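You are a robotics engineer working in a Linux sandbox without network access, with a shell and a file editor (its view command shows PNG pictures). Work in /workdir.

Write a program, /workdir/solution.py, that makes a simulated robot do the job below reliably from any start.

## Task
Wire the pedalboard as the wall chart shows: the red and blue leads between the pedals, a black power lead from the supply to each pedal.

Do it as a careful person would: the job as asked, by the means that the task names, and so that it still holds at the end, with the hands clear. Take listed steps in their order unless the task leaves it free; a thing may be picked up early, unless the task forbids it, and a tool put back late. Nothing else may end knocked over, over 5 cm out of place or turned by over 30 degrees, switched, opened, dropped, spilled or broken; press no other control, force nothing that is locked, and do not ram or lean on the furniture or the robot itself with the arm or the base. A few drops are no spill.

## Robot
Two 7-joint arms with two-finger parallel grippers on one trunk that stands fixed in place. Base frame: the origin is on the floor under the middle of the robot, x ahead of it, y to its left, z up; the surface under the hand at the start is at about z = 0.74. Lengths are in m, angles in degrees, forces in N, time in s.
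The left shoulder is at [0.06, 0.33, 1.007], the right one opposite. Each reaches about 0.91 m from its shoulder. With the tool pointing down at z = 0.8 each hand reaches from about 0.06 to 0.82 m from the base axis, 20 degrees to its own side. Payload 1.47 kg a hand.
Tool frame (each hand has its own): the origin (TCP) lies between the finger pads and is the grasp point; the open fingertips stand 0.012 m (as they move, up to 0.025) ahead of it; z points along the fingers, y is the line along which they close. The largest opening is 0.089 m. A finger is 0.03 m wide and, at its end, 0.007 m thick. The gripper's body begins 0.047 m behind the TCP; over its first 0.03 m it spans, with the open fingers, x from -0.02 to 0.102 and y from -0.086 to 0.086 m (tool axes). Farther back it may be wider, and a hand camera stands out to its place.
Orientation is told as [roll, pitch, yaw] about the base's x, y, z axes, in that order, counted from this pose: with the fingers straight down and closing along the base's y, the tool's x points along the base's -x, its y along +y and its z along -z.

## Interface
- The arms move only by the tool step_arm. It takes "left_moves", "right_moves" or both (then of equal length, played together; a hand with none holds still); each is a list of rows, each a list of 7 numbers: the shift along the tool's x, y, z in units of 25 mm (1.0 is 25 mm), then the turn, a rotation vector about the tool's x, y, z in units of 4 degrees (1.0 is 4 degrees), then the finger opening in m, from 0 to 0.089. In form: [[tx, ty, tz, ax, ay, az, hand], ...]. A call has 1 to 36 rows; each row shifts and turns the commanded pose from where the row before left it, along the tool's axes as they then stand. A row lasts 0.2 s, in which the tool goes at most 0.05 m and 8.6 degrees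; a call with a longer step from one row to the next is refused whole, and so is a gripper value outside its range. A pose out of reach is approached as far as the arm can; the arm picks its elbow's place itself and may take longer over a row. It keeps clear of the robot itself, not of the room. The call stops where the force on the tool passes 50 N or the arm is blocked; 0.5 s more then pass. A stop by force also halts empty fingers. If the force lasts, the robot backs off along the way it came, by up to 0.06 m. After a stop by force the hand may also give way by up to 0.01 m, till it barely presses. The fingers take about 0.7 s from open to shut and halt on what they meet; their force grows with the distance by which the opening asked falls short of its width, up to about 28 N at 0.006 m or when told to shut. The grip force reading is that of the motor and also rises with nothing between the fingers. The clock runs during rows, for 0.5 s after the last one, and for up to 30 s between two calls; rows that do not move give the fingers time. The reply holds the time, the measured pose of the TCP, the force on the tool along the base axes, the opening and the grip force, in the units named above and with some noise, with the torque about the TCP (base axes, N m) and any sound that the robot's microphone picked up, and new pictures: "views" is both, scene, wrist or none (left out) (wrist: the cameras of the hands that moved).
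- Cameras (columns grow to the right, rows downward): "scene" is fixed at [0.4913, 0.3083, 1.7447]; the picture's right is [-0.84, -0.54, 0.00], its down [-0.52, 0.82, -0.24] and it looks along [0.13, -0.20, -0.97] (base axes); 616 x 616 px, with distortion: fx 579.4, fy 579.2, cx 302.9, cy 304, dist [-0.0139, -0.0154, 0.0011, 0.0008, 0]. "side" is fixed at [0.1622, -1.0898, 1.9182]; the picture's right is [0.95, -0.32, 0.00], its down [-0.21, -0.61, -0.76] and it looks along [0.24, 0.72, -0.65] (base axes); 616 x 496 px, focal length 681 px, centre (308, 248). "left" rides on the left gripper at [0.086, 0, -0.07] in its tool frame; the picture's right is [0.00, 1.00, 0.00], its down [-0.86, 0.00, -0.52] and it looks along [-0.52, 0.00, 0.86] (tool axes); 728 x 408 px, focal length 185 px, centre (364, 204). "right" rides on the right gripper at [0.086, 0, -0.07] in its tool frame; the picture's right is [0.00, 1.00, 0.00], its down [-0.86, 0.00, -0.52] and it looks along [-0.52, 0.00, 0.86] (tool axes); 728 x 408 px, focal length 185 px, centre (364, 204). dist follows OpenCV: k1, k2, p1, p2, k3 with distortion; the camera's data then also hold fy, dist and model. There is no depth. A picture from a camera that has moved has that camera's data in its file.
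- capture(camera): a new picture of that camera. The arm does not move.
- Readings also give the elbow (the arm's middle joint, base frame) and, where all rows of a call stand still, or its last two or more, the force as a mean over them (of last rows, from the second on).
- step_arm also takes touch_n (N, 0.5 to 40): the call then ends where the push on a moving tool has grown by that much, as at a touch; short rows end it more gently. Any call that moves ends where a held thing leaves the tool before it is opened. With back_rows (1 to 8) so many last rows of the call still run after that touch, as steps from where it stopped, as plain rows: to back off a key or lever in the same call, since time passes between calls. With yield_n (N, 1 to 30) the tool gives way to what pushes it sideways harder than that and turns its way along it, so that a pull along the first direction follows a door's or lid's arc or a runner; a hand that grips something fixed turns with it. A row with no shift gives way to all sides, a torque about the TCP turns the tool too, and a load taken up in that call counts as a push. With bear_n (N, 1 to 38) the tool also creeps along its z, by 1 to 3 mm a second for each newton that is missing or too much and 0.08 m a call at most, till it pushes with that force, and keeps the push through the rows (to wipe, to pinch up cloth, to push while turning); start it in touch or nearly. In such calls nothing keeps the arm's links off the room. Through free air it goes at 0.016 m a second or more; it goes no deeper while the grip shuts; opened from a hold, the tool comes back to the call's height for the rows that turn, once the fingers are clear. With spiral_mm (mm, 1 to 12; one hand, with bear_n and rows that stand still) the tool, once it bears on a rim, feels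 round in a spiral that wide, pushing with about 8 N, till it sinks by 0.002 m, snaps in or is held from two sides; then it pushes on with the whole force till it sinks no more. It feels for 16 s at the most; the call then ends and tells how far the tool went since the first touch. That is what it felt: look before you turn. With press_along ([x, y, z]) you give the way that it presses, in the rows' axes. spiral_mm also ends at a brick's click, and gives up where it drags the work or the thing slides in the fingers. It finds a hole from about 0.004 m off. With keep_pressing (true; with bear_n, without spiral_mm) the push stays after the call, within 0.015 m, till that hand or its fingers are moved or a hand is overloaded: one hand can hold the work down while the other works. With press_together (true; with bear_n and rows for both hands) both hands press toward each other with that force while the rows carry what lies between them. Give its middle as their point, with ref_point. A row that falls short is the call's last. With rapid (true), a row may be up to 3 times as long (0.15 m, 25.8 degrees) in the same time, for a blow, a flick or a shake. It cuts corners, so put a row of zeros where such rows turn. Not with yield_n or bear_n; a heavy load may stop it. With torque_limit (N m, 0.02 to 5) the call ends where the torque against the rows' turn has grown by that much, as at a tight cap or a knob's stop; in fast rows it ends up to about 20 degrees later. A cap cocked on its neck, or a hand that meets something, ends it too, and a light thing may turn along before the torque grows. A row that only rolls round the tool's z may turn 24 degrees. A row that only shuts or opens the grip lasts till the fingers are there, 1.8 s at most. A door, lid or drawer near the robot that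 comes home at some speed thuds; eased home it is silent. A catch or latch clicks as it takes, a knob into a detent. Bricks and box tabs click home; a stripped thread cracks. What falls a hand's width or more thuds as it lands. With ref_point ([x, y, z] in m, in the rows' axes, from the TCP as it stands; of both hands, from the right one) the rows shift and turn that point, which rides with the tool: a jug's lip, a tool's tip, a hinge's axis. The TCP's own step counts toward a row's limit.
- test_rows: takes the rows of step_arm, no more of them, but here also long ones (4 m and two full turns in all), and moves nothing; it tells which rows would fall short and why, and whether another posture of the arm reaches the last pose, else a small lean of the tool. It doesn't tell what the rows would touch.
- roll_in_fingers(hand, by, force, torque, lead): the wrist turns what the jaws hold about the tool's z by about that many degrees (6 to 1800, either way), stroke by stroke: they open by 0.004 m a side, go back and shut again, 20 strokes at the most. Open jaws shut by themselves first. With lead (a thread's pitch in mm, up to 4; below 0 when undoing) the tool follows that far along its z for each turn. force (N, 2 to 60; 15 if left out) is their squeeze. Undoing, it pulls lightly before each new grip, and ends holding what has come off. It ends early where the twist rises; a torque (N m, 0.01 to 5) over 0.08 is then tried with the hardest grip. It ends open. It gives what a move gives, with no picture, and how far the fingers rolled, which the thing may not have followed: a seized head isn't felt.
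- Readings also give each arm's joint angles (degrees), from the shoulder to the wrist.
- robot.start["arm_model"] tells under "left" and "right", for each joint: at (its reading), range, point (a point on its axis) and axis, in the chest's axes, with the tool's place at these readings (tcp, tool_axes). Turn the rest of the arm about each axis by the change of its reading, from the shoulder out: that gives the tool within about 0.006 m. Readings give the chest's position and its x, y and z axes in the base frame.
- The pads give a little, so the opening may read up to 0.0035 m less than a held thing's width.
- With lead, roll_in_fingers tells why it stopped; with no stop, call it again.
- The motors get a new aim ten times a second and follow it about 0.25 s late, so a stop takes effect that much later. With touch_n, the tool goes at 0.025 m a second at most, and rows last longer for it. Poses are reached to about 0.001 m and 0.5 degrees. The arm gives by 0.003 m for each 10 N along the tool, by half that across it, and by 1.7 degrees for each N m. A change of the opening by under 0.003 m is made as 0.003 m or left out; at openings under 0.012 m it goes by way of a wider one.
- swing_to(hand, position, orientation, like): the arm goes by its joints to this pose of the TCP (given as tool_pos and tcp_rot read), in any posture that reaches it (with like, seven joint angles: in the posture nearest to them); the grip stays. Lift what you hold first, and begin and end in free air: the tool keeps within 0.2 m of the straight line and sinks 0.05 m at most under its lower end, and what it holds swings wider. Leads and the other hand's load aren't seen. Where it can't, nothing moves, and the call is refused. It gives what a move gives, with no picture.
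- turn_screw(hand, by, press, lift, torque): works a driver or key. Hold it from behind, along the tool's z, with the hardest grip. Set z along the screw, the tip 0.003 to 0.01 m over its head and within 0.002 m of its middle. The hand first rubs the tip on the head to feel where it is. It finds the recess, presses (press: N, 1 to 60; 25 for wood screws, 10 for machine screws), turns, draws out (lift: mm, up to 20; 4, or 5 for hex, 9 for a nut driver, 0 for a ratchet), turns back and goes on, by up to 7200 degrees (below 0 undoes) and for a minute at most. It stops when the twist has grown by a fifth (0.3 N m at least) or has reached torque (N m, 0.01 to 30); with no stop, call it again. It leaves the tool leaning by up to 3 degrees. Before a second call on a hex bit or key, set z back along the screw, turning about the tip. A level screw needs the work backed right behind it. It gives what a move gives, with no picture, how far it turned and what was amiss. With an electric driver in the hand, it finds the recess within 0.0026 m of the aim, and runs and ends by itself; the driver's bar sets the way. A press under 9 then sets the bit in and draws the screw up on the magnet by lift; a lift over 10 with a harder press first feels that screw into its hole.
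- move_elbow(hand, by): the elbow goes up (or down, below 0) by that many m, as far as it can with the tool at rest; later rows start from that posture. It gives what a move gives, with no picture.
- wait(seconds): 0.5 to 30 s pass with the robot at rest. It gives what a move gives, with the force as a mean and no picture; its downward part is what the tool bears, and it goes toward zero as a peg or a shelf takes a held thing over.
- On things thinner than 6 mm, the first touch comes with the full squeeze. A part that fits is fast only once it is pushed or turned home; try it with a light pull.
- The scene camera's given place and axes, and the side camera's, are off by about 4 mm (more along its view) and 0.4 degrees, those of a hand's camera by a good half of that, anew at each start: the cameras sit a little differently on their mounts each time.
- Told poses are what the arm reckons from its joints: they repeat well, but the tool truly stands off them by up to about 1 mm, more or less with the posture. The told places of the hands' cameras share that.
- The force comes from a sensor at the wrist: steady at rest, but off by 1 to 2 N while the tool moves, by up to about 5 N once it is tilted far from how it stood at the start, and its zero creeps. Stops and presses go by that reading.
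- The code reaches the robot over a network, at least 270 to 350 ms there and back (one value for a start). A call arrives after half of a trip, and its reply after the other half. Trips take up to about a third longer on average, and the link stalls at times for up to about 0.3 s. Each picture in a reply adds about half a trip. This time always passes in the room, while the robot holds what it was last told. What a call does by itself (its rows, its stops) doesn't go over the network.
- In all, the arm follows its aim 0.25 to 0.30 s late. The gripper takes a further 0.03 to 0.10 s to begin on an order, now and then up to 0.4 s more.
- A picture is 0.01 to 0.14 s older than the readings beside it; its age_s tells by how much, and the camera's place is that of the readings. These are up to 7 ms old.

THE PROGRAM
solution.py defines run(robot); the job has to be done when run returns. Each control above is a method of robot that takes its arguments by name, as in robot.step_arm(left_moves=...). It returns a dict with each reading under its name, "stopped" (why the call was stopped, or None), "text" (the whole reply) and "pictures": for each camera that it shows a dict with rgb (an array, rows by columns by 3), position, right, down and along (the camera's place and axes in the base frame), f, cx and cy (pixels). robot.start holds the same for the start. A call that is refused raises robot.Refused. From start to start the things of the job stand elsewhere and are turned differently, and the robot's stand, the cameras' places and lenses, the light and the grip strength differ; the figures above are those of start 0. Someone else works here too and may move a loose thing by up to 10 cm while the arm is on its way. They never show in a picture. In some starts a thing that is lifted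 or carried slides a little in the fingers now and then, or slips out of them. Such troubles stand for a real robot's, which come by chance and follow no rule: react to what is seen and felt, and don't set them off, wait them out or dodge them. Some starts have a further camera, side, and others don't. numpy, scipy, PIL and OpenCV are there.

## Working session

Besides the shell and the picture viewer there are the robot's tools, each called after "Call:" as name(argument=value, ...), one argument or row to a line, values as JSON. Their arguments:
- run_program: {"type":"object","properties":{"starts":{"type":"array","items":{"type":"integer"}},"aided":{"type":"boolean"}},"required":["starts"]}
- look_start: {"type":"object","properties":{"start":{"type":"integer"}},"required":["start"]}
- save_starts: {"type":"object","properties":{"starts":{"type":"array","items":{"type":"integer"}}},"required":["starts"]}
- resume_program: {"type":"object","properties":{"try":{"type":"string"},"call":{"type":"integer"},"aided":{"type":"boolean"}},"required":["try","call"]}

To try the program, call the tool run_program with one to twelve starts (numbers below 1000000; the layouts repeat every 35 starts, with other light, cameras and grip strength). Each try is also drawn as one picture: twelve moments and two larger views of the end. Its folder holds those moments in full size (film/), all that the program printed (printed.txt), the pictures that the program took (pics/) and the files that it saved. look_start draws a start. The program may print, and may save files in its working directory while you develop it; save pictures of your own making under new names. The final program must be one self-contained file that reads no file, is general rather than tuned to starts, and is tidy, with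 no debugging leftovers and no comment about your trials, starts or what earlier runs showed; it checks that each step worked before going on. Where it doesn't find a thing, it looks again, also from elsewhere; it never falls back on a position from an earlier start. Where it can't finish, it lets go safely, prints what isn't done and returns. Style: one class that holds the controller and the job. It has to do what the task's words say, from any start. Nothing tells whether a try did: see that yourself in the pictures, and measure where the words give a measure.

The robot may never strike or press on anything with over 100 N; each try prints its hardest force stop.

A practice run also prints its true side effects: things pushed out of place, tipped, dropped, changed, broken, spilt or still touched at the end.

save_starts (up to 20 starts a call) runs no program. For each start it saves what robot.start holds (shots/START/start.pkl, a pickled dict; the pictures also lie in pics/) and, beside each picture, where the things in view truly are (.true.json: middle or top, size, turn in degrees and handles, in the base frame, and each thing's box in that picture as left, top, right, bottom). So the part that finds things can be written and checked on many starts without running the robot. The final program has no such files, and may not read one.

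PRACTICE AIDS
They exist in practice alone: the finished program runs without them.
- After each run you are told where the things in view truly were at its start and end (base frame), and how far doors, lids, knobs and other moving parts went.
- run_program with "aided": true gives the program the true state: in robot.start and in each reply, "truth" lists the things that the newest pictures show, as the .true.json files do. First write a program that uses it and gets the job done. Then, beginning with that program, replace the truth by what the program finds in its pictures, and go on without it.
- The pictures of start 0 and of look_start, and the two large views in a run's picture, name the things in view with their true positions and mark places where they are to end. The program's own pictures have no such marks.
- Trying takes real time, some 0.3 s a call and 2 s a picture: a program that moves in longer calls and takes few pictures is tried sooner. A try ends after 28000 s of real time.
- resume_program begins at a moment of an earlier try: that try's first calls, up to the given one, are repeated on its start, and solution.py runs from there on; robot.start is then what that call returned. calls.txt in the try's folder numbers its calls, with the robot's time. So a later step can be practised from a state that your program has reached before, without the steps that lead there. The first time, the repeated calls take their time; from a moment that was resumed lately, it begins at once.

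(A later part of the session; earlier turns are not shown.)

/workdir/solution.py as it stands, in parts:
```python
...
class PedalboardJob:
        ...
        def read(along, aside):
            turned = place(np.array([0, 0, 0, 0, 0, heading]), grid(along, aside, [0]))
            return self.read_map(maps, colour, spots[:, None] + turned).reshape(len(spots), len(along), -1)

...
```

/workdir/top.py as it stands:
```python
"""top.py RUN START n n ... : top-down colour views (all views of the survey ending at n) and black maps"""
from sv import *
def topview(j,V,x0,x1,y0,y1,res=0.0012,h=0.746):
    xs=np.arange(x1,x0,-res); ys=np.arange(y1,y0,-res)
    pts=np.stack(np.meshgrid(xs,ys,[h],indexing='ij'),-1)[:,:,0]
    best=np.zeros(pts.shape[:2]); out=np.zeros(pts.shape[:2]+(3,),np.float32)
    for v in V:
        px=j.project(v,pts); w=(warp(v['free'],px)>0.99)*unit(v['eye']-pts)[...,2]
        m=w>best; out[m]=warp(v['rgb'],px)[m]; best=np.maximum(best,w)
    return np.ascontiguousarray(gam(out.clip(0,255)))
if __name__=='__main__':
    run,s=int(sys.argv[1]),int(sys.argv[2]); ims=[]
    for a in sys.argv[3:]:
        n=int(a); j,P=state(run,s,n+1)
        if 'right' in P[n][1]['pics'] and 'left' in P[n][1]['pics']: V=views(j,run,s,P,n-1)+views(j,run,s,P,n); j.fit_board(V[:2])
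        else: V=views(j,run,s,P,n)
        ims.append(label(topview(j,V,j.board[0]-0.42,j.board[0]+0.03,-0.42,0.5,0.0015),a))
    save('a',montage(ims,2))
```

Call:
run_program(
  starts=[805031,840001,875019,910000,945030,980006,122502,157505,192508,227511,262517,297523],
)

```text
start 805031: the program ran to its end; ended at 754 s after 307 calls; force stops 0; side effects: none; picture: runs/051_start805031/film.png
truly, at the start (base frame, m): red patch lead middle [0.544, 0.313, 0.744]; red patch plug middle [0.548, 0.42, 0.747], turned -5.0 degrees; red patch plug middle [0.539, 0.205, 0.747], turned -8.0 degrees; blue patch lead middle [0.549, -0.039, 0.744]; blue patch plug middle [0.548, 0.069, 0.747], turned -2.0 degrees; blue patch plug middle [0.55, -0.147, 0.747], turned -5.0 degrees; power lead middle [0.452, 0.054, 0.742]; power plug middle [0.472, 0.309, 0.746], turned -3.0 degrees; power plug middle [0.427, -0.201, 0.746], turned 176.0 degrees; power lead middle [0.451, 0.13, 0.743]; power plug middle [0.463, 0.385, 0.746], turned -2.0 degrees; power plug middle [0.442, -0.125, 0.746], turned 176.0 degrees; power lead middle [0.365, 0.14, 0.742]; power plug middle [0.377, 0.396, 0.746], turned -3.0 degrees; power plug middle [0.351, -0.115, 0.746], turned 177.0 degrees
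truly, at the end (base frame, m): red patch lead middle [0.527, 0.236, 0.777]; red patch plug middle [0.596, 0.222, 0.782], turned 96.0 degrees; red patch plug middle [0.59, 0.274, 0.782], turned -89.0 degrees; blue patch lead middle [0.541, 0.118, 0.777]; blue patch plug middle [0.603, 0.157, 0.782], turned 83.0 degrees; blue patch plug middle [0.609, 0.105, 0.782], turned 112.0 degrees; power lead middle [0.519, 0.1, 0.758]; power plug middle [0.578, 0.306, 0.782], turned -81.0 degrees; power plug middle [0.622, -0.085, 0.782], turned -87.0 degrees; power lead middle [0.509, 0.085, 0.758]; power plug middle [0.591, 0.189, 0.782], turned 95.0 degrees; power plug middle [0.619, -0.052, 0.782], turned 93.0 degrees; power lead middle [0.48, 0.009, 0.758]; power plug middle [0.605, 0.071, 0.781], turned -77.0 degrees; power plug middle [0.615, -0.018, 0.782], turned -84.0 degrees; polishing cloth middle [0.547, -0.315, 0.752], its own corners [[0.498, -0.215, 0.742], [0.442, -0.39, 0.741], [0.646, -0.408, 0.741], [0.639, -0.222, 0.741]], 44% lying open
All ten plugs are home.

start 840001: the program ran to its end; ended at 727 s after 316 calls; force stops 0; side effects: none; picture: runs/051_start840001/film.png
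truly, at the start (base frame, m): red patch lead middle [0.564, 0.319, 0.744]; red patch plug middle [0.57, 0.427, 0.747], turned -5.0 degrees; red patch plug middle [0.557, 0.211, 0.747], turned -9.0 degrees; blue patch lead middle [0.569, -0.057, 0.744]; blue patch plug middle [0.569, 0.051, 0.747], turned -2.0 degrees; blue patch plug middle [0.569, -0.165, 0.747], turned -5.0 degrees; power lead middle [0.543, 0.17, 0.742]; power plug middle [0.529, 0.426, 0.746], turned 3.0 degrees; power plug middle [0.555, -0.085, 0.746], turned -177.0 degrees; power lead middle [0.442, 0.1, 0.742]; power plug middle [0.453, 0.355, 0.746], turned -3.0 degrees; power plug middle [0.428, -0.156, 0.746], turned 177.0 degrees; power lead middle [0.383, 0.07, 0.742]; power plug middle [0.374, 0.326, 0.746], turned 2.0 degrees; power plug middle [0.389, -0.186, 0.746], turned -178.0 degrees; pedalboard middle [0.674, 0.151, 0.778], turned -89.0 degrees
truly, at the end (base frame, m): red patch lead middle [0.549, 0.266, 0.777]; red patch plug middle [0.615, 0.245, 0.782], turned 90.0 degrees; red patch plug middle [0.615, 0.298, 0.782], turned 96.0 degrees; blue patch lead middle [0.549, 0.148, 0.777]; blue patch plug middle [0.615, 0.18, 0.782], turned -86.0 degrees; blue patch plug middle [0.615, 0.127, 0.782], turned -90.0 degrees; power lead middle [0.528, 0.132, 0.757]; power plug middle [0.607, 0.33, 0.782], turned -86.0 degrees; power plug middle [0.607, -0.063, 0.782], turned 96.0 degrees; power lead middle [0.486, 0.083, 0.757]; power plug middle [0.607, 0.213, 0.782], turned -86.0 degrees; power plug middle [0.607, -0.029, 0.782], turned -96.0 degrees; power lead middle [0.477, 0.038, 0.758]; power plug middle [0.607, 0.095, 0.782], turned -85.0 degrees; power plug middle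 [0.607, 0.004, 0.782], turned -91.0 degrees; polishing cloth middle [0.548, -0.315, 0.752], its own corners [[0.498, -0.215, 0.742], [0.442, -0.389, 0.741], [0.646, -0.408, 0.741], [0.639, -0.222, 0.741]], 44% lying open
Setback: the plug did not snap into compressor IN
All ten plugs are home.

start 875019: the program ran to its end; ended at 716 s after 285 calls; force stops 0; side effects: none; picture: runs/051_start875019/film.png
truly, at the start (base frame, m): red patch lead middle [0.465, 0.299, 0.744]; red patch plug middle [0.466, 0.407, 0.747], turned -3.0 degrees; red patch plug middle [0.464, 0.191, 0.747], turned -6.0 degrees; blue patch lead middle [0.472, -0.032, 0.744]; blue patch plug middle [0.465, 0.076, 0.747], turned 1.0 degrees; blue patch plug middle [0.478, -0.14, 0.747], turned -2.0 degrees; power lead middle [0.434, 0.132, 0.742]; power plug middle [0.424, 0.388, 0.746], turned 2.0 degrees; power plug middle [0.442, -0.124, 0.746], turned -178.0 degrees; power lead middle [0.339, 0.097, 0.742]; power plug middle [0.372, 0.341, 0.746], turned -1.0 degrees; power plug middle [0.299, -0.143, 0.746], turned -167.0 degrees; power lead middle [0.324, 0.015, 0.743]; power plug middle [0.342, 0.267, 0.746], turned -24.0 degrees; power plug middle [0.303, -0.238, 0.746], turned 170.0 degrees; pedalboard middle [0.628, 0.096, 0.778], turned -94.0 degrees
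truly, at the end (base frame, m): red patch lead middle [0.506, 0.22, 0.777]; red patch plug middle [0.571, 0.194, 0.782], turned 86.0 degrees; red patch plug middle [0.574, 0.246, 0.782], turned 95.0 degrees; blue patch lead middle [0.498, 0.102, 0.777]; blue patch plug middle [0.566, 0.129, 0.782], turned -84.0 degrees; blue patch plug middle [0.563, 0.076, 0.782], turned -94.0 degrees; power lead middle [0.476, 0.088, 0.757]; power plug middle [0.568, 0.279, 0.782], turned -92.0 degrees; power plug middle [0.542, -0.113, 0.782], turned -96.0 degrees; power lead middle [0.418, 0.001, 0.758]; power plug middle [0.552, 0.044, 0.782], turned -90.0 degrees; power plug middle [0.546, -0.046, 0.782], turned -107.0 degrees; power lead middle [0.431, 0.042, 0.757]; power plug middle [0.56, 0.162, 0.782], turned -90.0 degrees; power plug middle [0.544, -0.08, 0.782], turned -108.0 degrees; polishing cloth middle [0.497, -0.315, 0.752], its own corners [[0.448, -0.215, 0.742], [0.392, -0.39, 0.741], [0.596, -0.408, 0.741], [0.589, -0.222, 0.741]], 44% lying open
All ten plugs are home.

start 910000: the program ran to its end; ended at 701 s after 290 calls; force stops 0; side effects: none; picture: runs/051_start910000/film.png
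truly, at the start (base frame, m): red patch lead middle [0.576, 0.281, 0.744]; red patch plug middle [0.593, 0.388, 0.747], turned -11.0 degrees; red patch plug middle [0.559, 0.174, 0.747], turned -14.0 degrees; blue patch lead middle [0.627, -0.051, 0.744]; blue patch plug middle [0.627, 0.057, 0.747], turned -2.0 degrees; blue patch plug middle [0.626, -0.159, 0.747], turned -6.0 degrees; power lead middle [0.536, 0.075, 0.742]; power plug middle [0.524, 0.331, 0.746], turned 3.0 degrees; power plug middle [0.546, -0.18, 0.746], turned -178.0 degrees; power lead middle [0.448, 0.054, 0.742]; power plug middle [0.46, 0.309, 0.746], turned -3.0 degrees; power plug middle [0.434, -0.202, 0.746], turned 177.0 degrees; power lead middle [0.397, 0.132, 0.742]; power plug middle [0.392, 0.387, 0.746], turned 1.0 degrees; power plug middle [0.399, -0.124, 0.746], turned -179.0 degrees
truly, at the end (base frame, m): red patch lead middle [0.59, 0.195, 0.777]; red patch plug middle [0.657, 0.178, 0.782], turned 93.0 degrees; red patch plug middle [0.654, 0.231, 0.782], turned -103.0 degrees; blue patch lead middle [0.597, 0.078, 0.777]; blue patch plug middle [0.662, 0.113, 0.782], turned 87.0 degrees; blue patch plug middle [0.665, 0.06, 0.782], turned -88.0 degrees; power lead middle [0.577, 0.061, 0.757]; power plug middle [0.644, 0.263, 0.782], turned -85.0 degrees; power plug middle [0.669, -0.13, 0.782], turned -93.0 degrees; power lead middle [0.538, 0.01, 0.757]; power plug middle [0.651, 0.145, 0.782], turned -85.0 degrees; power plug middle [0.666, -0.096, 0.782], turned -90.0 degrees; power lead middle [0.531, -0.031, 0.759]; power plug middle [0.659, 0.027, 0.782], turned -86.0 degrees; power plug middle [0.664, -0.063, 0.782], turned -88.0 degrees; polishing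 cloth middle [0.598, -0.315, 0.752], its own corners [[0.548, -0.215, 0.742], [0.492, -0.389, 0.741], [0.696, -0.408, 0.741], [0.689, -0.222, 0.741]], 44% lying open
All ten plugs are home.

start 945030: the program ran to its end; ended at 761 s after 308 calls; force stops 0; side effects: none; picture: runs/051_start945030/film.png
truly, at the start (base frame, m): red patch lead middle [0.573, 0.338, 0.744]; red patch plug middle [0.573, 0.446, 0.747], turned -2.0 degrees; red patch plug middle [0.573, 0.23, 0.747], turned -5.0 degrees; blue patch lead middle [0.585, 0.025, 0.744]; blue patch plug middle [0.587, 0.133, 0.747], turned -4.0 degrees; blue patch plug middle [0.582, -0.083, 0.747], turned -7.0 degrees; power lead middle [0.523, 0.101, 0.742]; power plug middle [0.54, 0.355, 0.746], turned -4.0 degrees; power plug middle [0.5, -0.154, 0.746], turned 176.0 degrees; power lead middle [0.5, 0.224, 0.743]; power plug middle [0.484, 0.479, 0.746], turned 3.0 degrees; power plug middle [0.517, -0.031, 0.746], turned -169.0 degrees; power lead middle [0.435, 0.098, 0.742]; power plug middle [0.411, 0.352, 0.746], turned 5.0 degrees; power plug middle [0.457, -0.157, 0.746], turned -175.0 degrees; pedalboard middle [0.697, 0.156, 0.778], turned -87.0 degrees
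truly, at the end (base frame, m): red patch lead middle [0.56, 0.263, 0.777]; red patch plug middle [0.628, 0.246, 0.782], turned 94.0 degrees; red patch plug middle [0.625, 0.298, 0.782], turned 97.0 degrees; blue patch lead middle [0.568, 0.145, 0.777]; blue patch plug middle [0.632, 0.181, 0.782], turned 88.0 degrees; blue patch plug middle [0.636, 0.128, 0.782], turned -87.0 degrees; power lead middle [0.51, 0.076, 0.757]; power plug middle [0.622, 0.213, 0.782], turned -83.0 degrees; power plug middle [0.637, -0.029, 0.782], turned 96.0 degrees; power lead middle [0.55, 0.128, 0.755]; power plug middle [0.615, 0.33, 0.782], turned -81.0 degrees; power plug middle [0.64, -0.062, 0.782], turned 98.0 degrees; power lead middle [0.502, 0.034, 0.758]; power plug middle [0.629, 0.095, 0.782], turned -70.0 degrees; power plug middle [0.635, 0.005, 0.782], turned 98.0 degrees; polishing cloth middle [0.598, -0.265, 0.752], its own corners [[0.548, -0.165, 0.742], [0.492, -0.339, 0.741], [0.696, -0.358, 0.741], [0.689, -0.172, 0.741]], 44% lying open
All ten plugs are home.

start 980006: the program ran to its end; ended at 820 s after 329 calls; force stops 0; side effects: none; picture: runs/051_start980006/film.png
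truly, at the start (base frame, m): red patch lead middle [0.615, 0.268, 0.744]; red patch plug middle [0.624, 0.376, 0.747], turned -7.0 degrees; red patch plug middle [0.607, 0.16, 0.747], turned -10.0 degrees; blue patch lead middle [0.624, -0.054, 0.744]; blue patch plug middle [0.623, 0.054, 0.747], turned -1.0 degrees; blue patch plug middle [0.626, -0.162, 0.747], turned -4.0 degrees; power lead middle [0.572, 0.057, 0.742]; power plug middle [0.589, 0.312, 0.746], turned -4.0 degrees; power plug middle [0.552, -0.198, 0.746], turned 176.0 degrees; power lead middle [0.532, 0.157, 0.742]; power plug middle [0.537, 0.413, 0.746], turned -1.0 degrees; power plug middle [0.524, -0.098, 0.746], turned 178.0 degrees; power lead middle [0.479, 0.024, 0.742]; power plug middle [0.477, 0.279, 0.746], turned 0.0 degrees; power plug middle [0.478, -0.232, 0.746], turned 180.0 degrees
truly, at the end (base frame, m): red patch lead middle [0.62, 0.269, 0.777]; red patch plug middle [0.685, 0.243, 0.782], turned 87.0 degrees; red patch plug middle [0.688, 0.295, 0.782], turned 99.0 degrees; blue patch lead middle [0.614, 0.15, 0.777]; blue patch plug middle [0.682, 0.177, 0.782], turned 71.0 degrees; blue patch plug middle [0.679, 0.125, 0.782], turned -93.0 degrees; power lead middle [0.592, 0.135, 0.757]; power plug middle [0.682, 0.328, 0.782], turned -89.0 degrees; power plug middle [0.661, -0.065, 0.782], turned -97.0 degrees; power lead middle [0.547, 0.092, 0.757]; power plug middle [0.675, 0.211, 0.782], turned -88.0 degrees; power plug middle [0.662, -0.031, 0.782], turned -127.0 degrees; power lead middle [0.536, 0.041, 0.758]; power plug middle [0.669, 0.093, 0.782], turned 80.0 degrees; power plug middle [0.664, 0.003, 0.782], turned 91.0 degrees; polishing cloth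 middle [0.648, -0.315, 0.752], its own corners [[0.598, -0.215, 0.742], [0.542, -0.389, 0.741], [0.746, -0.408, 0.741], [0.739, -0.222, 0.741]], 44% lying open
Setback: the fingers landed on something beside the black plug
All ten plugs are home.

start 122502: the program ran to its end; ended at 806 s after 305 calls; force stops 0; side effects: none; picture: runs/051_start122502/film.png
truly, at the start (base frame, m): red patch lead middle [0.497, 0.33, 0.744]; red patch plug middle [0.497, 0.438, 0.747], turned -2.0 degrees; red patch plug middle [0.497, 0.222, 0.747], turned -5.0 degrees; blue patch lead middle [0.477, 0.023, 0.744]; blue patch plug middle [0.463, 0.13, 0.747], turned 5.0 degrees; blue patch plug middle [0.491, -0.084, 0.747], turned 2.0 degrees; power lead middle [0.437, 0.175, 0.742]; power plug middle [0.419, 0.431, 0.746], turned 4.0 degrees; power plug middle [0.452, -0.08, 0.746], turned -176.0 degrees; power lead middle [0.383, 0.203, 0.742]; power plug middle [0.379, 0.459, 0.746], turned 1.0 degrees; power plug middle [0.385, -0.052, 0.746], turned -179.0 degrees; power lead middle [0.32, 0.179, 0.742]; power plug middle [0.311, 0.434, 0.746], turned 2.0 degrees; power plug middle [0.327, -0.077, 0.746], turned -178.0 degrees; pedalboard middle [0.6, 0.177, 0.778], turned -93.0 degrees
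truly, at the end (base frame, m): red patch lead middle [0.475, 0.3, 0.777]; red patch plug middle [0.54, 0.275, 0.782], turned 87.0 degrees; red patch plug middle [0.543, 0.327, 0.782], turned 96.0 degrees; blue patch lead middle [0.469, 0.182, 0.777]; blue patch plug middle [0.537, 0.21, 0.782], turned -91.0 degrees; blue patch plug middle [0.534, 0.157, 0.782], turned -93.0 degrees; power lead middle [0.402, 0.121, 0.757]; power plug middle [0.53, 0.243, 0.782], turned -86.0 degrees; power plug middle [0.517, 0.001, 0.782], turned -97.0 degrees; power lead middle [0.447, 0.167, 0.757]; power plug middle [0.537, 0.36, 0.782], turned -90.0 degrees; power plug middle [0.515, -0.033, 0.782], turned -130.0 degrees; power lead middle [0.391, 0.075, 0.758]; power plug middle [0.524, 0.125, 0.781], turned -85.0 degrees; power plug middle [0.519, 0.035, 0.782], turned -96.0 degrees; pedalboard middle [0.603, 0.177, 0.778], turned -93.0 degrees
All ten plugs are home.

start 157505: the program ran to its end; ended at 748 s after 294 calls; force stops 0; side effects: none; picture: runs/051_start157505/film.png
truly, at the start (base frame, m): red patch lead middle [0.59, 0.307, 0.744]; red patch plug middle [0.598, 0.415, 0.747], turned -6.0 degrees; red patch plug middle [0.583, 0.199, 0.747], turned -9.0 degrees; blue patch lead middle [0.586, -0.026, 0.744]; blue patch plug middle [0.59, 0.082, 0.747], turned -4.0 degrees; blue patch plug middle [0.583, -0.134, 0.747], turned -7.0 degrees; power lead middle [0.53, 0.118, 0.742]; power plug middle [0.526, 0.373, 0.746], turned 1.0 degrees; power plug middle [0.533, -0.138, 0.746], turned -179.0 degrees; power lead middle [0.494, 0.116, 0.742]; power plug middle [0.491, 0.372, 0.746], turned 0.0 degrees; power plug middle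 [0.493, -0.14, 0.746], turned -180.0 degrees; power lead middle [0.44, 0.179, 0.742]; power plug middle [0.438, 0.434, 0.746], turned 0.0 degrees; power plug middle [0.438, -0.077, 0.746], turned 180.0 degrees; polishing cloth middle [0.598, -0.315, 0.752], its own corners [[0.548, -0.215, 0.742], [0.492, -0.389, 0.741], [0.696, -0.408, 0.741], [0.689, -0.222, 0.741]], 44% lying open
truly, at the end (base frame, m): red patch lead middle [0.59, 0.285, 0.777]; red patch plug middle [0.656, 0.264, 0.782], turned 90.0 degrees; red patch plug middle [0.656, 0.317, 0.782], turned -97.0 degrees; blue patch lead middle [0.591, 0.167, 0.777]; blue patch plug middle [0.657, 0.199, 0.782], turned 81.0 degrees; blue patch plug middle [0.658, 0.146, 0.782], turned -90.0 degrees; power lead middle [0.57, 0.151, 0.757]; power plug middle [0.647, 0.349, 0.782], turned -85.0 degrees; power plug middle [0.652, -0.044, 0.782], turned -99.0 degrees; power lead middle [0.529, 0.102, 0.757]; power plug middle [0.649, 0.232, 0.782], turned -86.0 degrees; power plug middle [0.652, -0.01, 0.782], turned -94.0 degrees; power lead middle [0.52, 0.057, 0.758]; power plug middle [0.65, 0.114, 0.782], turned -85.0 degrees; power plug middle [0.651, 0.024, 0.782], turned -95.0 degrees; polishing cloth middle [0.598, -0.315, 0.752], its own corners [[0.548, -0.215, 0.742], [0.492, -0.389, 0.741], [0.696, -0.408, 0.741], [0.689, -0.222, 0.741]], 44% lying open
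All ten plugs are home.

start 192508: the program ran to its end; ended at 717 s after 297 calls; force stops 1, the hardest at 50 N; side effects: none; picture: runs/051_start192508/film.png
truly, at the start (base frame, m): red patch lead middle [0.485, 0.321, 0.744]; red patch plug middle [0.475, 0.428, 0.747], turned 3.0 degrees; red patch plug middle [0.496, 0.213, 0.747], turned 0.0 degrees; blue patch lead middle [0.467, -0.032, 0.744]; blue patch plug middle [0.467, 0.076, 0.747], turned -2.0 degrees; blue patch plug middle [0.468, -0.14, 0.747], turned -6.0 degrees; power lead middle [0.479, 0.068, 0.742]; power plug middle [0.443, 0.321, 0.746], turned 8.0 degrees; power plug middle [0.512, -0.185, 0.746], turned -172.0 degrees; power lead middle [0.411, 0.1, 0.742]; power plug middle [0.405, 0.356, 0.746], turned 1.0 degrees; power plug middle [0.414, -0.155, 0.746], turned -179.0 degrees; power lead middle [0.339, 0.105, 0.742]; power plug middle [0.367, 0.359, 0.746], turned -7.0 degrees; power plug middle [0.309, -0.149, 0.746], turned 173.0 degrees; pedalboard middle [0.601, 0.134, 0.778], turned -89.0 degrees
truly, at the end (base frame, m): red patch lead middle [0.473, 0.248, 0.778]; red patch plug middle [0.539, 0.228, 0.782], turned 90.0 degrees; red patch plug middle [0.539, 0.28, 0.782], turned 94.0 degrees; blue patch lead middle [0.474, 0.131, 0.777]; blue patch plug middle [0.54, 0.162, 0.782], turned 89.0 degrees; blue patch plug middle [0.54, 0.11, 0.782], turned -96.0 degrees; power lead middle [0.453, 0.114, 0.757]; power plug middle [0.531, 0.313, 0.782], turned -85.0 degrees; power plug middle [0.532, -0.081, 0.782], turned 92.0 degrees; power lead middle [0.41, 0.067, 0.757]; power plug middle [0.531, 0.195, 0.782], turned -85.0 degrees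; power plug middle [0.532, -0.047, 0.782], turned -96.0 degrees; power lead middle [0.401, 0.026, 0.758]; power plug middle [0.532, 0.077, 0.782], turned -85.0 degrees; power plug middle [0.532, -0.013, 0.782], turned 99.0 degrees; polishing cloth middle [0.498, -0.315, 0.752], its own corners [[0.448, -0.215, 0.742], [0.392, -0.39, 0.741], [0.596, -0.408, 0.741], [0.589, -0.222, 0.741]], 44% lying open
All ten plugs are home.

start 227511: the program ran to its end; ended at 1381 s after 529 calls; force stops 0; side effects: none; picture: runs/051_start227511/film.png
truly, at the start (base frame, m): red patch lead middle [0.562, 0.265, 0.744]; red patch plug middle [0.566, 0.373, 0.747], turned -4.0 degrees; red patch plug middle [0.558, 0.157, 0.747], turned -8.0 degrees; blue patch lead middle [0.582, -0.042, 0.744]; blue patch plug middle [0.582, 0.066, 0.747], turned -2.0 degrees; blue patch plug middle [0.582, -0.15, 0.747], turned -6.0 degrees; power lead middle [0.579, 0.161, 0.742]; power plug middle [0.61, 0.415, 0.746], turned -7.0 degrees; power plug middle [0.545, -0.093, 0.746], turned 173.0 degrees; power lead middle [0.471, 0.048, 0.742]; power plug middle [0.459, 0.304, 0.746], turned 2.0 degrees; power plug middle [0.48, -0.207, 0.746], turned -178.0 degrees; power lead middle [0.393, 0.141, 0.742]; power plug middle [0.393, 0.397, 0.746], turned 0.0 degrees; power plug middle [0.391, -0.115, 0.746], turned 180.0 degrees; pedalboard middle [0.706, 0.103, 0.778], turned -97.0 degrees
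truly, at the end (base frame, m): red patch lead middle [0.598, 0.234, 0.777]; red patch plug middle [0.661, 0.205, 0.782], turned 82.0 degrees; red patch plug middle [0.668, 0.257, 0.782], turned 83.0 degrees; blue patch lead middle [0.582, 0.117, 0.777]; blue patch plug middle [0.652, 0.14, 0.782], turned 77.0 degrees; blue patch plug middle [0.645, 0.088, 0.782], turned -98.0 degrees; power lead middle [0.558, 0.104, 0.756]; power plug middle [0.664, 0.29, 0.782], turned -92.0 degrees; power plug middle [0.611, -0.1, 0.782], turned -106.0 degrees; power lead middle [0.496, 0.011, 0.759]; power plug middle [0.631, 0.057, 0.782], turned -98.0 degrees; power plug middle [0.62, -0.033, 0.782], turned -98.0 degrees; power lead middle [0.511, 0.064, 0.756]; power plug middle [0.648, 0.173, 0.781], turned -87.0 degrees; power plug middle [0.615, -0.066, 0.781], turned -105.0 degrees; polishing cloth middle [0.598, -0.315, 0.752], its own corners [[0.548, -0.215, 0.742], [0.492, -0.389, 0.741], [0.697, -0.408, 0.741], [0.689, -0.222, 0.741]], 44% lying open
Setback: the black plug is no longer there
Setback: the black plug is no longer there
Setback: the black plug is no longer there
Setback: the black plug is no longer there
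Setback: the black plug is no longer there
Setback: the black plug is no longer there
Setback: the black plug is no longer there
Setback: the black plug is no longer there
Setback: the black plug is no longer there
Setback: the black plug is no longer there
Setback: the black plug is no longer there
Setback: the black plug is no longer there
Setback: the black plug is no longer there
Setback: the black plug is no longer there
Setback: the black plug is no longer there
All ten plugs are home.

start 262517: the program ran to its end; ended at 823 s after 331 calls; force stops 2, the hardest at 50 N; side effects: none; picture: runs/051_start262517/film.png
truly, at the start (base frame, m): red patch lead middle [0.657, 0.158, 0.748]; red patch plug middle [0.676, 0.265, 0.747], turned -11.0 degrees; red patch plug middle [0.628, 0.054, 0.747], turned 165.0 degrees; blue patch lead middle [0.577, 0.002, 0.744]; blue patch plug middle [0.587, 0.109, 0.747], turned -8.0 degrees; blue patch plug middle [0.567, -0.106, 0.747], turned -10.0 degrees; power lead middle [0.601, 0.142, 0.742]; power plug middle [0.585, 0.397, 0.746], turned 3.0 degrees; power plug middle [0.615, -0.114, 0.746], turned -177.0 degrees; power lead middle [0.449, 0.107, 0.742]; power plug middle [0.493, 0.357, 0.746], turned -10.0 degrees; power plug middle [0.404, -0.143, 0.746], turned 170.0 degrees; power lead middle [0.455, 0.018, 0.743]; power plug middle [0.432, 0.27, 0.746], turned -8.0 degrees; power plug middle [0.477, -0.236, 0.746], turned -174.0 degrees; pedalboard middle [0.748, 0.163, 0.778], turned -91.0 degrees
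truly, at the end (base frame, m): red patch lead middle [0.628, 0.286, 0.78]; red patch plug middle [0.694, 0.258, 0.782], turned -91.0 degrees; red patch plug middle [0.695, 0.311, 0.782], turned -92.0 degrees; blue patch lead middle [0.625, 0.163, 0.777]; blue patch plug middle [0.692, 0.193, 0.782], turned -87.0 degrees; blue patch plug middle [0.691, 0.14, 0.782], turned -92.0 degrees; power lead middle [0.604, 0.148, 0.757]; power plug middle [0.688, 0.344, 0.782], turned -89.0 degrees; power plug middle [0.678, -0.05, 0.782], turned 99.0 degrees; power lead middle [0.549, 0.058, 0.758]; power plug middle [0.682, 0.108, 0.782], turned -86.0 degrees; power plug middle [0.679, 0.018, 0.782], turned -101.0 degrees; power lead middle [0.56, 0.101, 0.757]; power plug middle [0.685, 0.226, 0.782], turned -89.0 degrees; power plug middle [0.679, -0.016, 0.782], turned -93.0 degrees; polishing cloth middle [0.598, -0.315, 0.752], its own corners [[0.548, -0.215, 0.742], [0.492, -0.389, 0.741], [0.696, -0.408, 0.741], [0.689, -0.222, 0.741]], 44% lying open
Setback: the plug did not snap into compressor IN
All ten plugs are home.

start 297523: the program ran to its end; ended at 774 s after 313 calls; force stops 0; side effects: none; picture: runs/051_start297523/film.png
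truly, at the start (base frame, m): red patch lead middle [0.576, 0.289, 0.744]; red patch plug middle [0.567, 0.396, 0.747], turned 2.0 degrees; red patch plug middle [0.585, 0.181, 0.747], turned 0.0 degrees; blue patch lead middle [0.566, -0.072, 0.744]; blue patch plug middle [0.551, 0.035, 0.747], turned 6.0 degrees; blue patch plug middle [0.582, -0.179, 0.747], turned 3.0 degrees; power lead middle [0.52, 0.062, 0.742]; power plug middle [0.545, 0.316, 0.746], turned -6.0 degrees; power plug middle [0.492, -0.192, 0.746], turned 174.0 degrees; power lead middle [0.461, 0.18, 0.742]; power plug middle [0.438, 0.434, 0.746], turned 5.0 degrees; power plug middle [0.482, -0.075, 0.746], turned -175.0 degrees; power lead middle [0.437, 0.079, 0.742]; power plug middle [0.399, 0.327, 0.746], turned 21.0 degrees; power plug middle [0.434, -0.176, 0.746], turned 178.0 degrees; polishing cloth middle [0.597, -0.315, 0.752], its own corners [[0.548, -0.215, 0.742], [0.492, -0.39, 0.741], [0.696, -0.408, 0.741], [0.689, -0.222, 0.741]], 44% lying open
truly, at the end (base frame, m): red patch lead middle [0.576, 0.271, 0.777]; red patch plug middle [0.644, 0.252, 0.782], turned 93.0 degrees; red patch plug middle [0.641, 0.305, 0.782], turned 96.0 degrees; blue patch lead middle [0.582, 0.152, 0.777]; blue patch plug middle [0.647, 0.187, 0.782], turned -82.0 degrees; blue patch plug middle [0.649, 0.135, 0.782], turned -87.0 degrees; power lead middle [0.562, 0.136, 0.757]; power plug middle [0.632, 0.337, 0.782], turned -85.0 degrees; power plug middle [0.65, -0.056, 0.782], turned -92.0 degrees; power lead middle [0.514, 0.044, 0.758]; power plug middle [0.643, 0.101, 0.782], turned -81.0 degrees; power plug middle [0.647, 0.012, 0.782], turned 102.0 degrees; power lead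 middle [0.522, 0.085, 0.757]; power plug middle [0.637, 0.219, 0.782], turned -67.0 degrees; power plug middle [0.649, -0.022, 0.782], turned 99.0 degrees; polishing cloth middle [0.597, -0.315, 0.752], its own corners [[0.548, -0.215, 0.742], [0.492, -0.39, 0.741], [0.696, -0.408, 0.741], [0.689, -0.222, 0.741]], 44% lying open
Setback: the fingers landed on something beside the black plug
All ten plugs are home.
```

```bash
cd /workdir && ls -la solution.py && wc -l solution.py && cp -n solution.py final_051.py; cmp solution.py final_051.py && python -c "import ast;ast.parse(open('solution.py').read());print('parses')"; grep -nE "open\(|pickle|imwrite|\.save\(|truth|TODO|DEBUG|debug" solution.py | head; grep -nE "^class |^def " solution.py; ls -d */ | tr '\n' ' '
```

```text
-rw-r--r-- 1 agent agent 66288 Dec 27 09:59 solution.py
1231 solution.py
parses
86:def axes_of(pose):
90:def place(pose, points):
95:def local(pose, points):
100:def compose(pose, inner):
106:def inverse(pose):
111:def wrap(angle, middle=0.0):
115:def unit(vectors):
119:def grid(*values):
123:def sample(image, pixels):
127:def warp(image, pixels):
132:def ramp(values, low, high):
136:def shifted(pose, ahead=0.0, left=0.0, up=0.0):
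141:class Setback(Exception):
145:class PedalboardJob:
1230:def run(robot):
__pycache__/ pics/ runs/ shots/ src/ src_v1/ src_v10/ src_v11/ src_v12/ src_v13/ src_v14/ src_v2/ src_v3/ src_v4/ src_v5_hold/ src_v6/ src_v7/ src_v8/ src_v9/ start0/ view/ 
```

```bash
cd /workdir && cat top2.py | head -40; find . -maxdepth 3 -type d -name "*227511*" | head
```

```text
"""top2.py RUN START first last : top views of the surveys of a run without logs"""
from top import *
import os,re
run,s=int(sys.argv[1]),int(sys.argv[2]); d=f'runs/{run:03d}_start{s}/pics/'
K=sorted({f.split('_')[0] for f in os.listdir(d)},key=int)
both=[k for k in K if os.path.exists(d+k+'_left.png') and os.path.exists(d+k+'_right.png')]
j=J()
def V(k): return j.views_of(dict(left_grip_width=0.089,right_grip_width=0.089,pictures={c:rp(run,s,f'{k}_{c}') for c in ('left','right')}))
j.board=j.search_board(V(both[0])); j.fit_board(V(both[1])+V(both[2]),True)
pairs=list(zip(both[3::2],both[4::2])); print(len(pairs),pairs); ims=[]
for i in range(int(sys.argv[3]),int(sys.argv[4])+1):
    W=V(pairs[i][0])+V(pairs[i][1]); j.fit_board(W[:2])
    ims.append(label(topview(j,W,j.board[0]-0.33,j.board[0],-0.25,0.47,0.0016),str(i)))
save('a',montage(ims,3))
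./runs/051_start227511
```

```bash
cd /workdir && ls runs/051_start227511 runs/051_start227511/film; cat runs/051_start227511/printed.txt | head -60; timeout 200 python top2.py 51 227511 0 8 2>&1 | tail -3
```

```text
runs/051_start227511:
calls.txt
film
film.png
pics
printed.txt
solution.py

runs/051_start227511/film:
00_0s.png
01_40s.png
02_89s.png
03_139s.png
04_223s.png
05_315s.png
06_495s.png
07_689s.png
08_850s.png
09_997s.png
10_1228s.png
11_1381s.png
Setback: the black plug is no longer there
Setback: the black plug is no longer there
Setback: the black plug is no longer there
Setback: the black plug is no longer there
Setback: the black plug is no longer there
Setback: the black plug is no longer there
Setback: the black plug is no longer there
Setback: the black plug is no longer there
Setback: the black plug is no longer there
Setback: the black plug is no longer there
Setback: the black plug is no longer there
Setback: the black plug is no longer there
Setback: the black plug is no longer there
Setback: the black plug is no longer there
Setback: the black plug is no longer there
All ten plugs are home.
35 [('013', '014'), ('051', '052'), ('072', '074'), ('106', '107'), ('137', '139'), ('156', '158'), ('187', '188'), ('222', '223'), ('230', '232'), ('239', '240'), ('253', '255'), ('262', '263'), ('271', '272'), ('284', '285'), ('292', '293'), ('301', '302'), ('314', '315'), ('322', '323'), ('331', '332'), ('344', '345'), ('352', '353'), ('361', '362'), ('373', '374'), ('382', '383'), ('390', '391'), ('403', '404'), ('430', '431'), ('464', '465'), ('472', '473'), ('499', '500'), ('531', '532'), ('539', '540'), ('551', '552'), ('560', '561'), ('587', '588')]
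```

```bash
cd /workdir && timeout 300 python top2.py 51 227511 6 17 >/dev/null 2>&1; cp view/a.png view/a1.png; timeout 300 python top2.py 51 227511 23 34 >/dev/null 2>&1; cp view/a.png view/a2.png; ls -la view/a1.png view/a2.png
```

```text
-rw-r--r-- 1 agent agent 1760294 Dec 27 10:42 view/a1.png
-rw-r--r-- 1 agent agent 1810609 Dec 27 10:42 view/a2.png
```

View /workdir/runs/051_start227511/film.png

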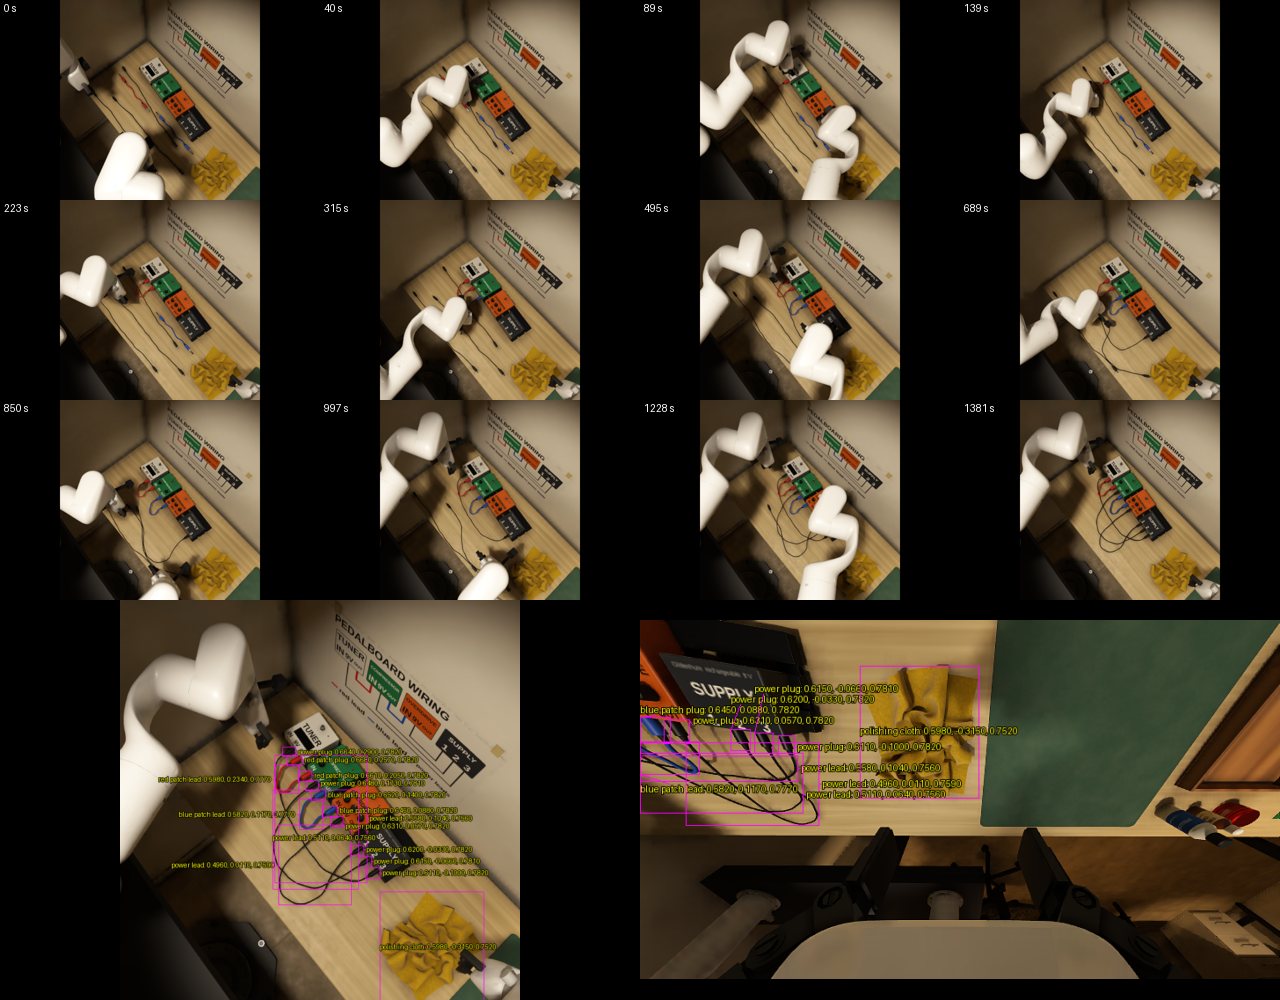

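View /workdir/view/a1.png

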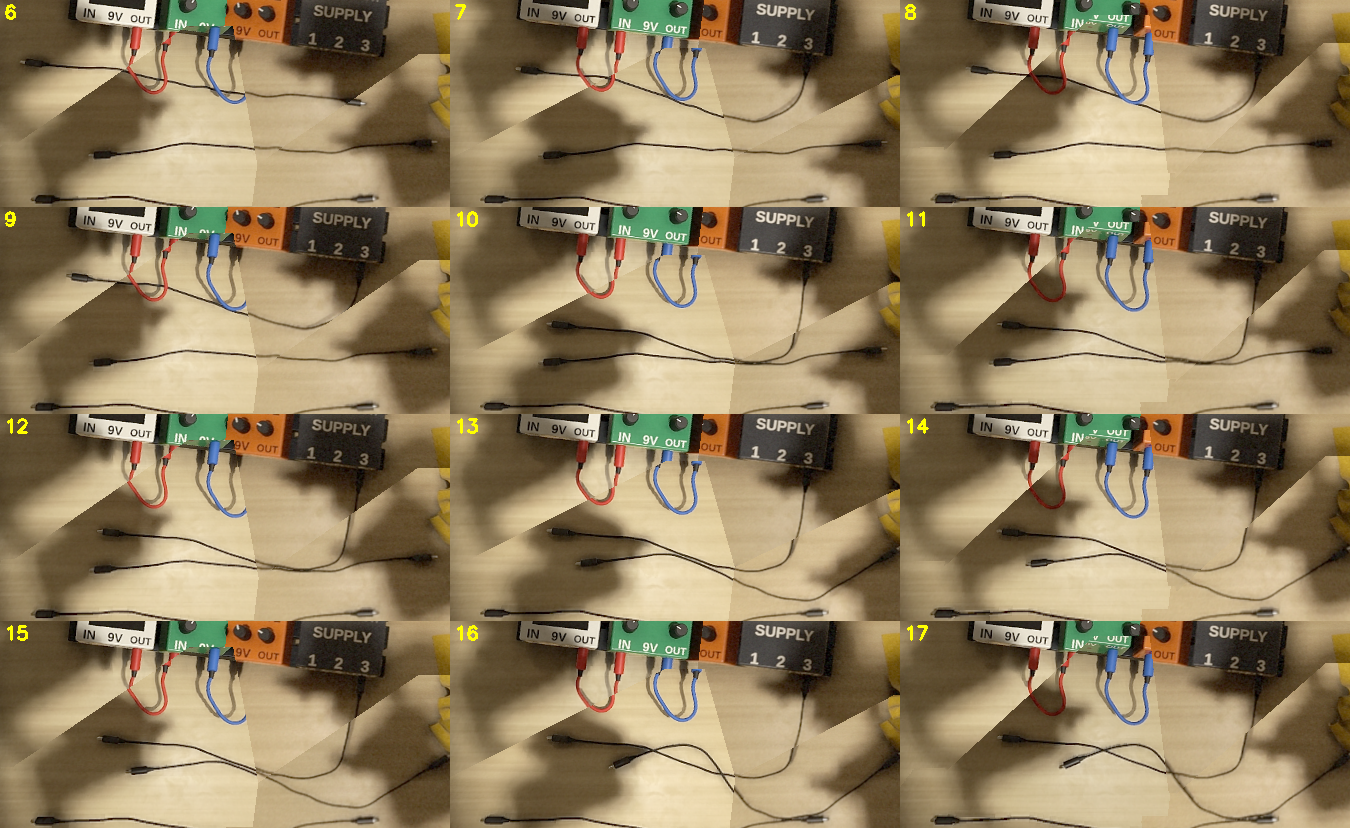

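```bash
cd /workdir && grep -n "no longer there" -B32 -A6 solution.py | sed -n 1,90p
```

```text
786-            roll, way = self.clear_roll(hold, plug), self.way_for(plug, socket, partner, direct)
787-            if ((roll == 0 if direct and socket.colour == "black" else roll is not None)
788-                    and all(self.in_range(hold.hand, self.hand_at(hold, pose)) for pose in [plug] + way)):
789-                return plug, hold, direct
790-        self.crowded = True
791-        raise Setback(f"the {socket.colour} plug cannot be gripped where it lies")
792-
793-    def plain_holds(self, first, colour):
794-        hands = sorted(SIDE, key=lambda hand: hand != first)
795-        return [self.hold_for(hand, colour, turn) for hand in hands for turn in (0, 180)]
796-
797-    # ------------------------------------------------------------------ picking up and carrying
798-
799-    def measure_plug(self, plug, hold, tipped):
800-        """Looks at the plug from close by, from its side and along it.
801-
802-        A patch plug is tipped onto its tip by a cable that comes down from a socket."""
803-        hand, colour = hold.hand, hold.colour
804-        self.opening[hand] = AJAR
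805-        above = np.r_[self.hand_at(hold, plug)[:2], TABLE + 0.1, 0, 0, self.hand_at(hold, plug)[5]]
806-        asides = [above + [0, 0, 0, 0, 0, turn] for turn in (-90, 90)]
807-        asides = sorted((pose for pose in asides if self.in_range(hand, pose)),
808-                        key=lambda pose: abs(abs(pose[5]) - 170))
809-        views = [self.look({hand: [pose]})[0] for pose in asides[:1] + [above]]
810-        maps = self.colour_maps(views, plug[:2] - 0.09, plug[:2] + 0.09)
811-        for seen, score in self.find_plugs(maps, colour, plug[5]):
812-            ahead, left, _ = local(plug, seen[:3])
813-            if score > 0.45 and abs(ahead) < 0.025 and abs(left) < 0.012 and abs(wrap(seen[5] - plug[5])) < 30:
814-                break
815-        else:
816-            self.crowded = self.blanks_at(plug) > 0
817-            self.mark_blank(plug)
818:            raise Setback(f"the {colour} plug is no longer there")
819-        if colour == "black":
820-            seen = self.find_front(views[0], seen)
821-        elif tipped:
822-            seen += [0, 0, 0.0018, 0, 7.5, 0]
823-        roll = self.clear_roll(hold, seen)
824-        if roll is None:
```

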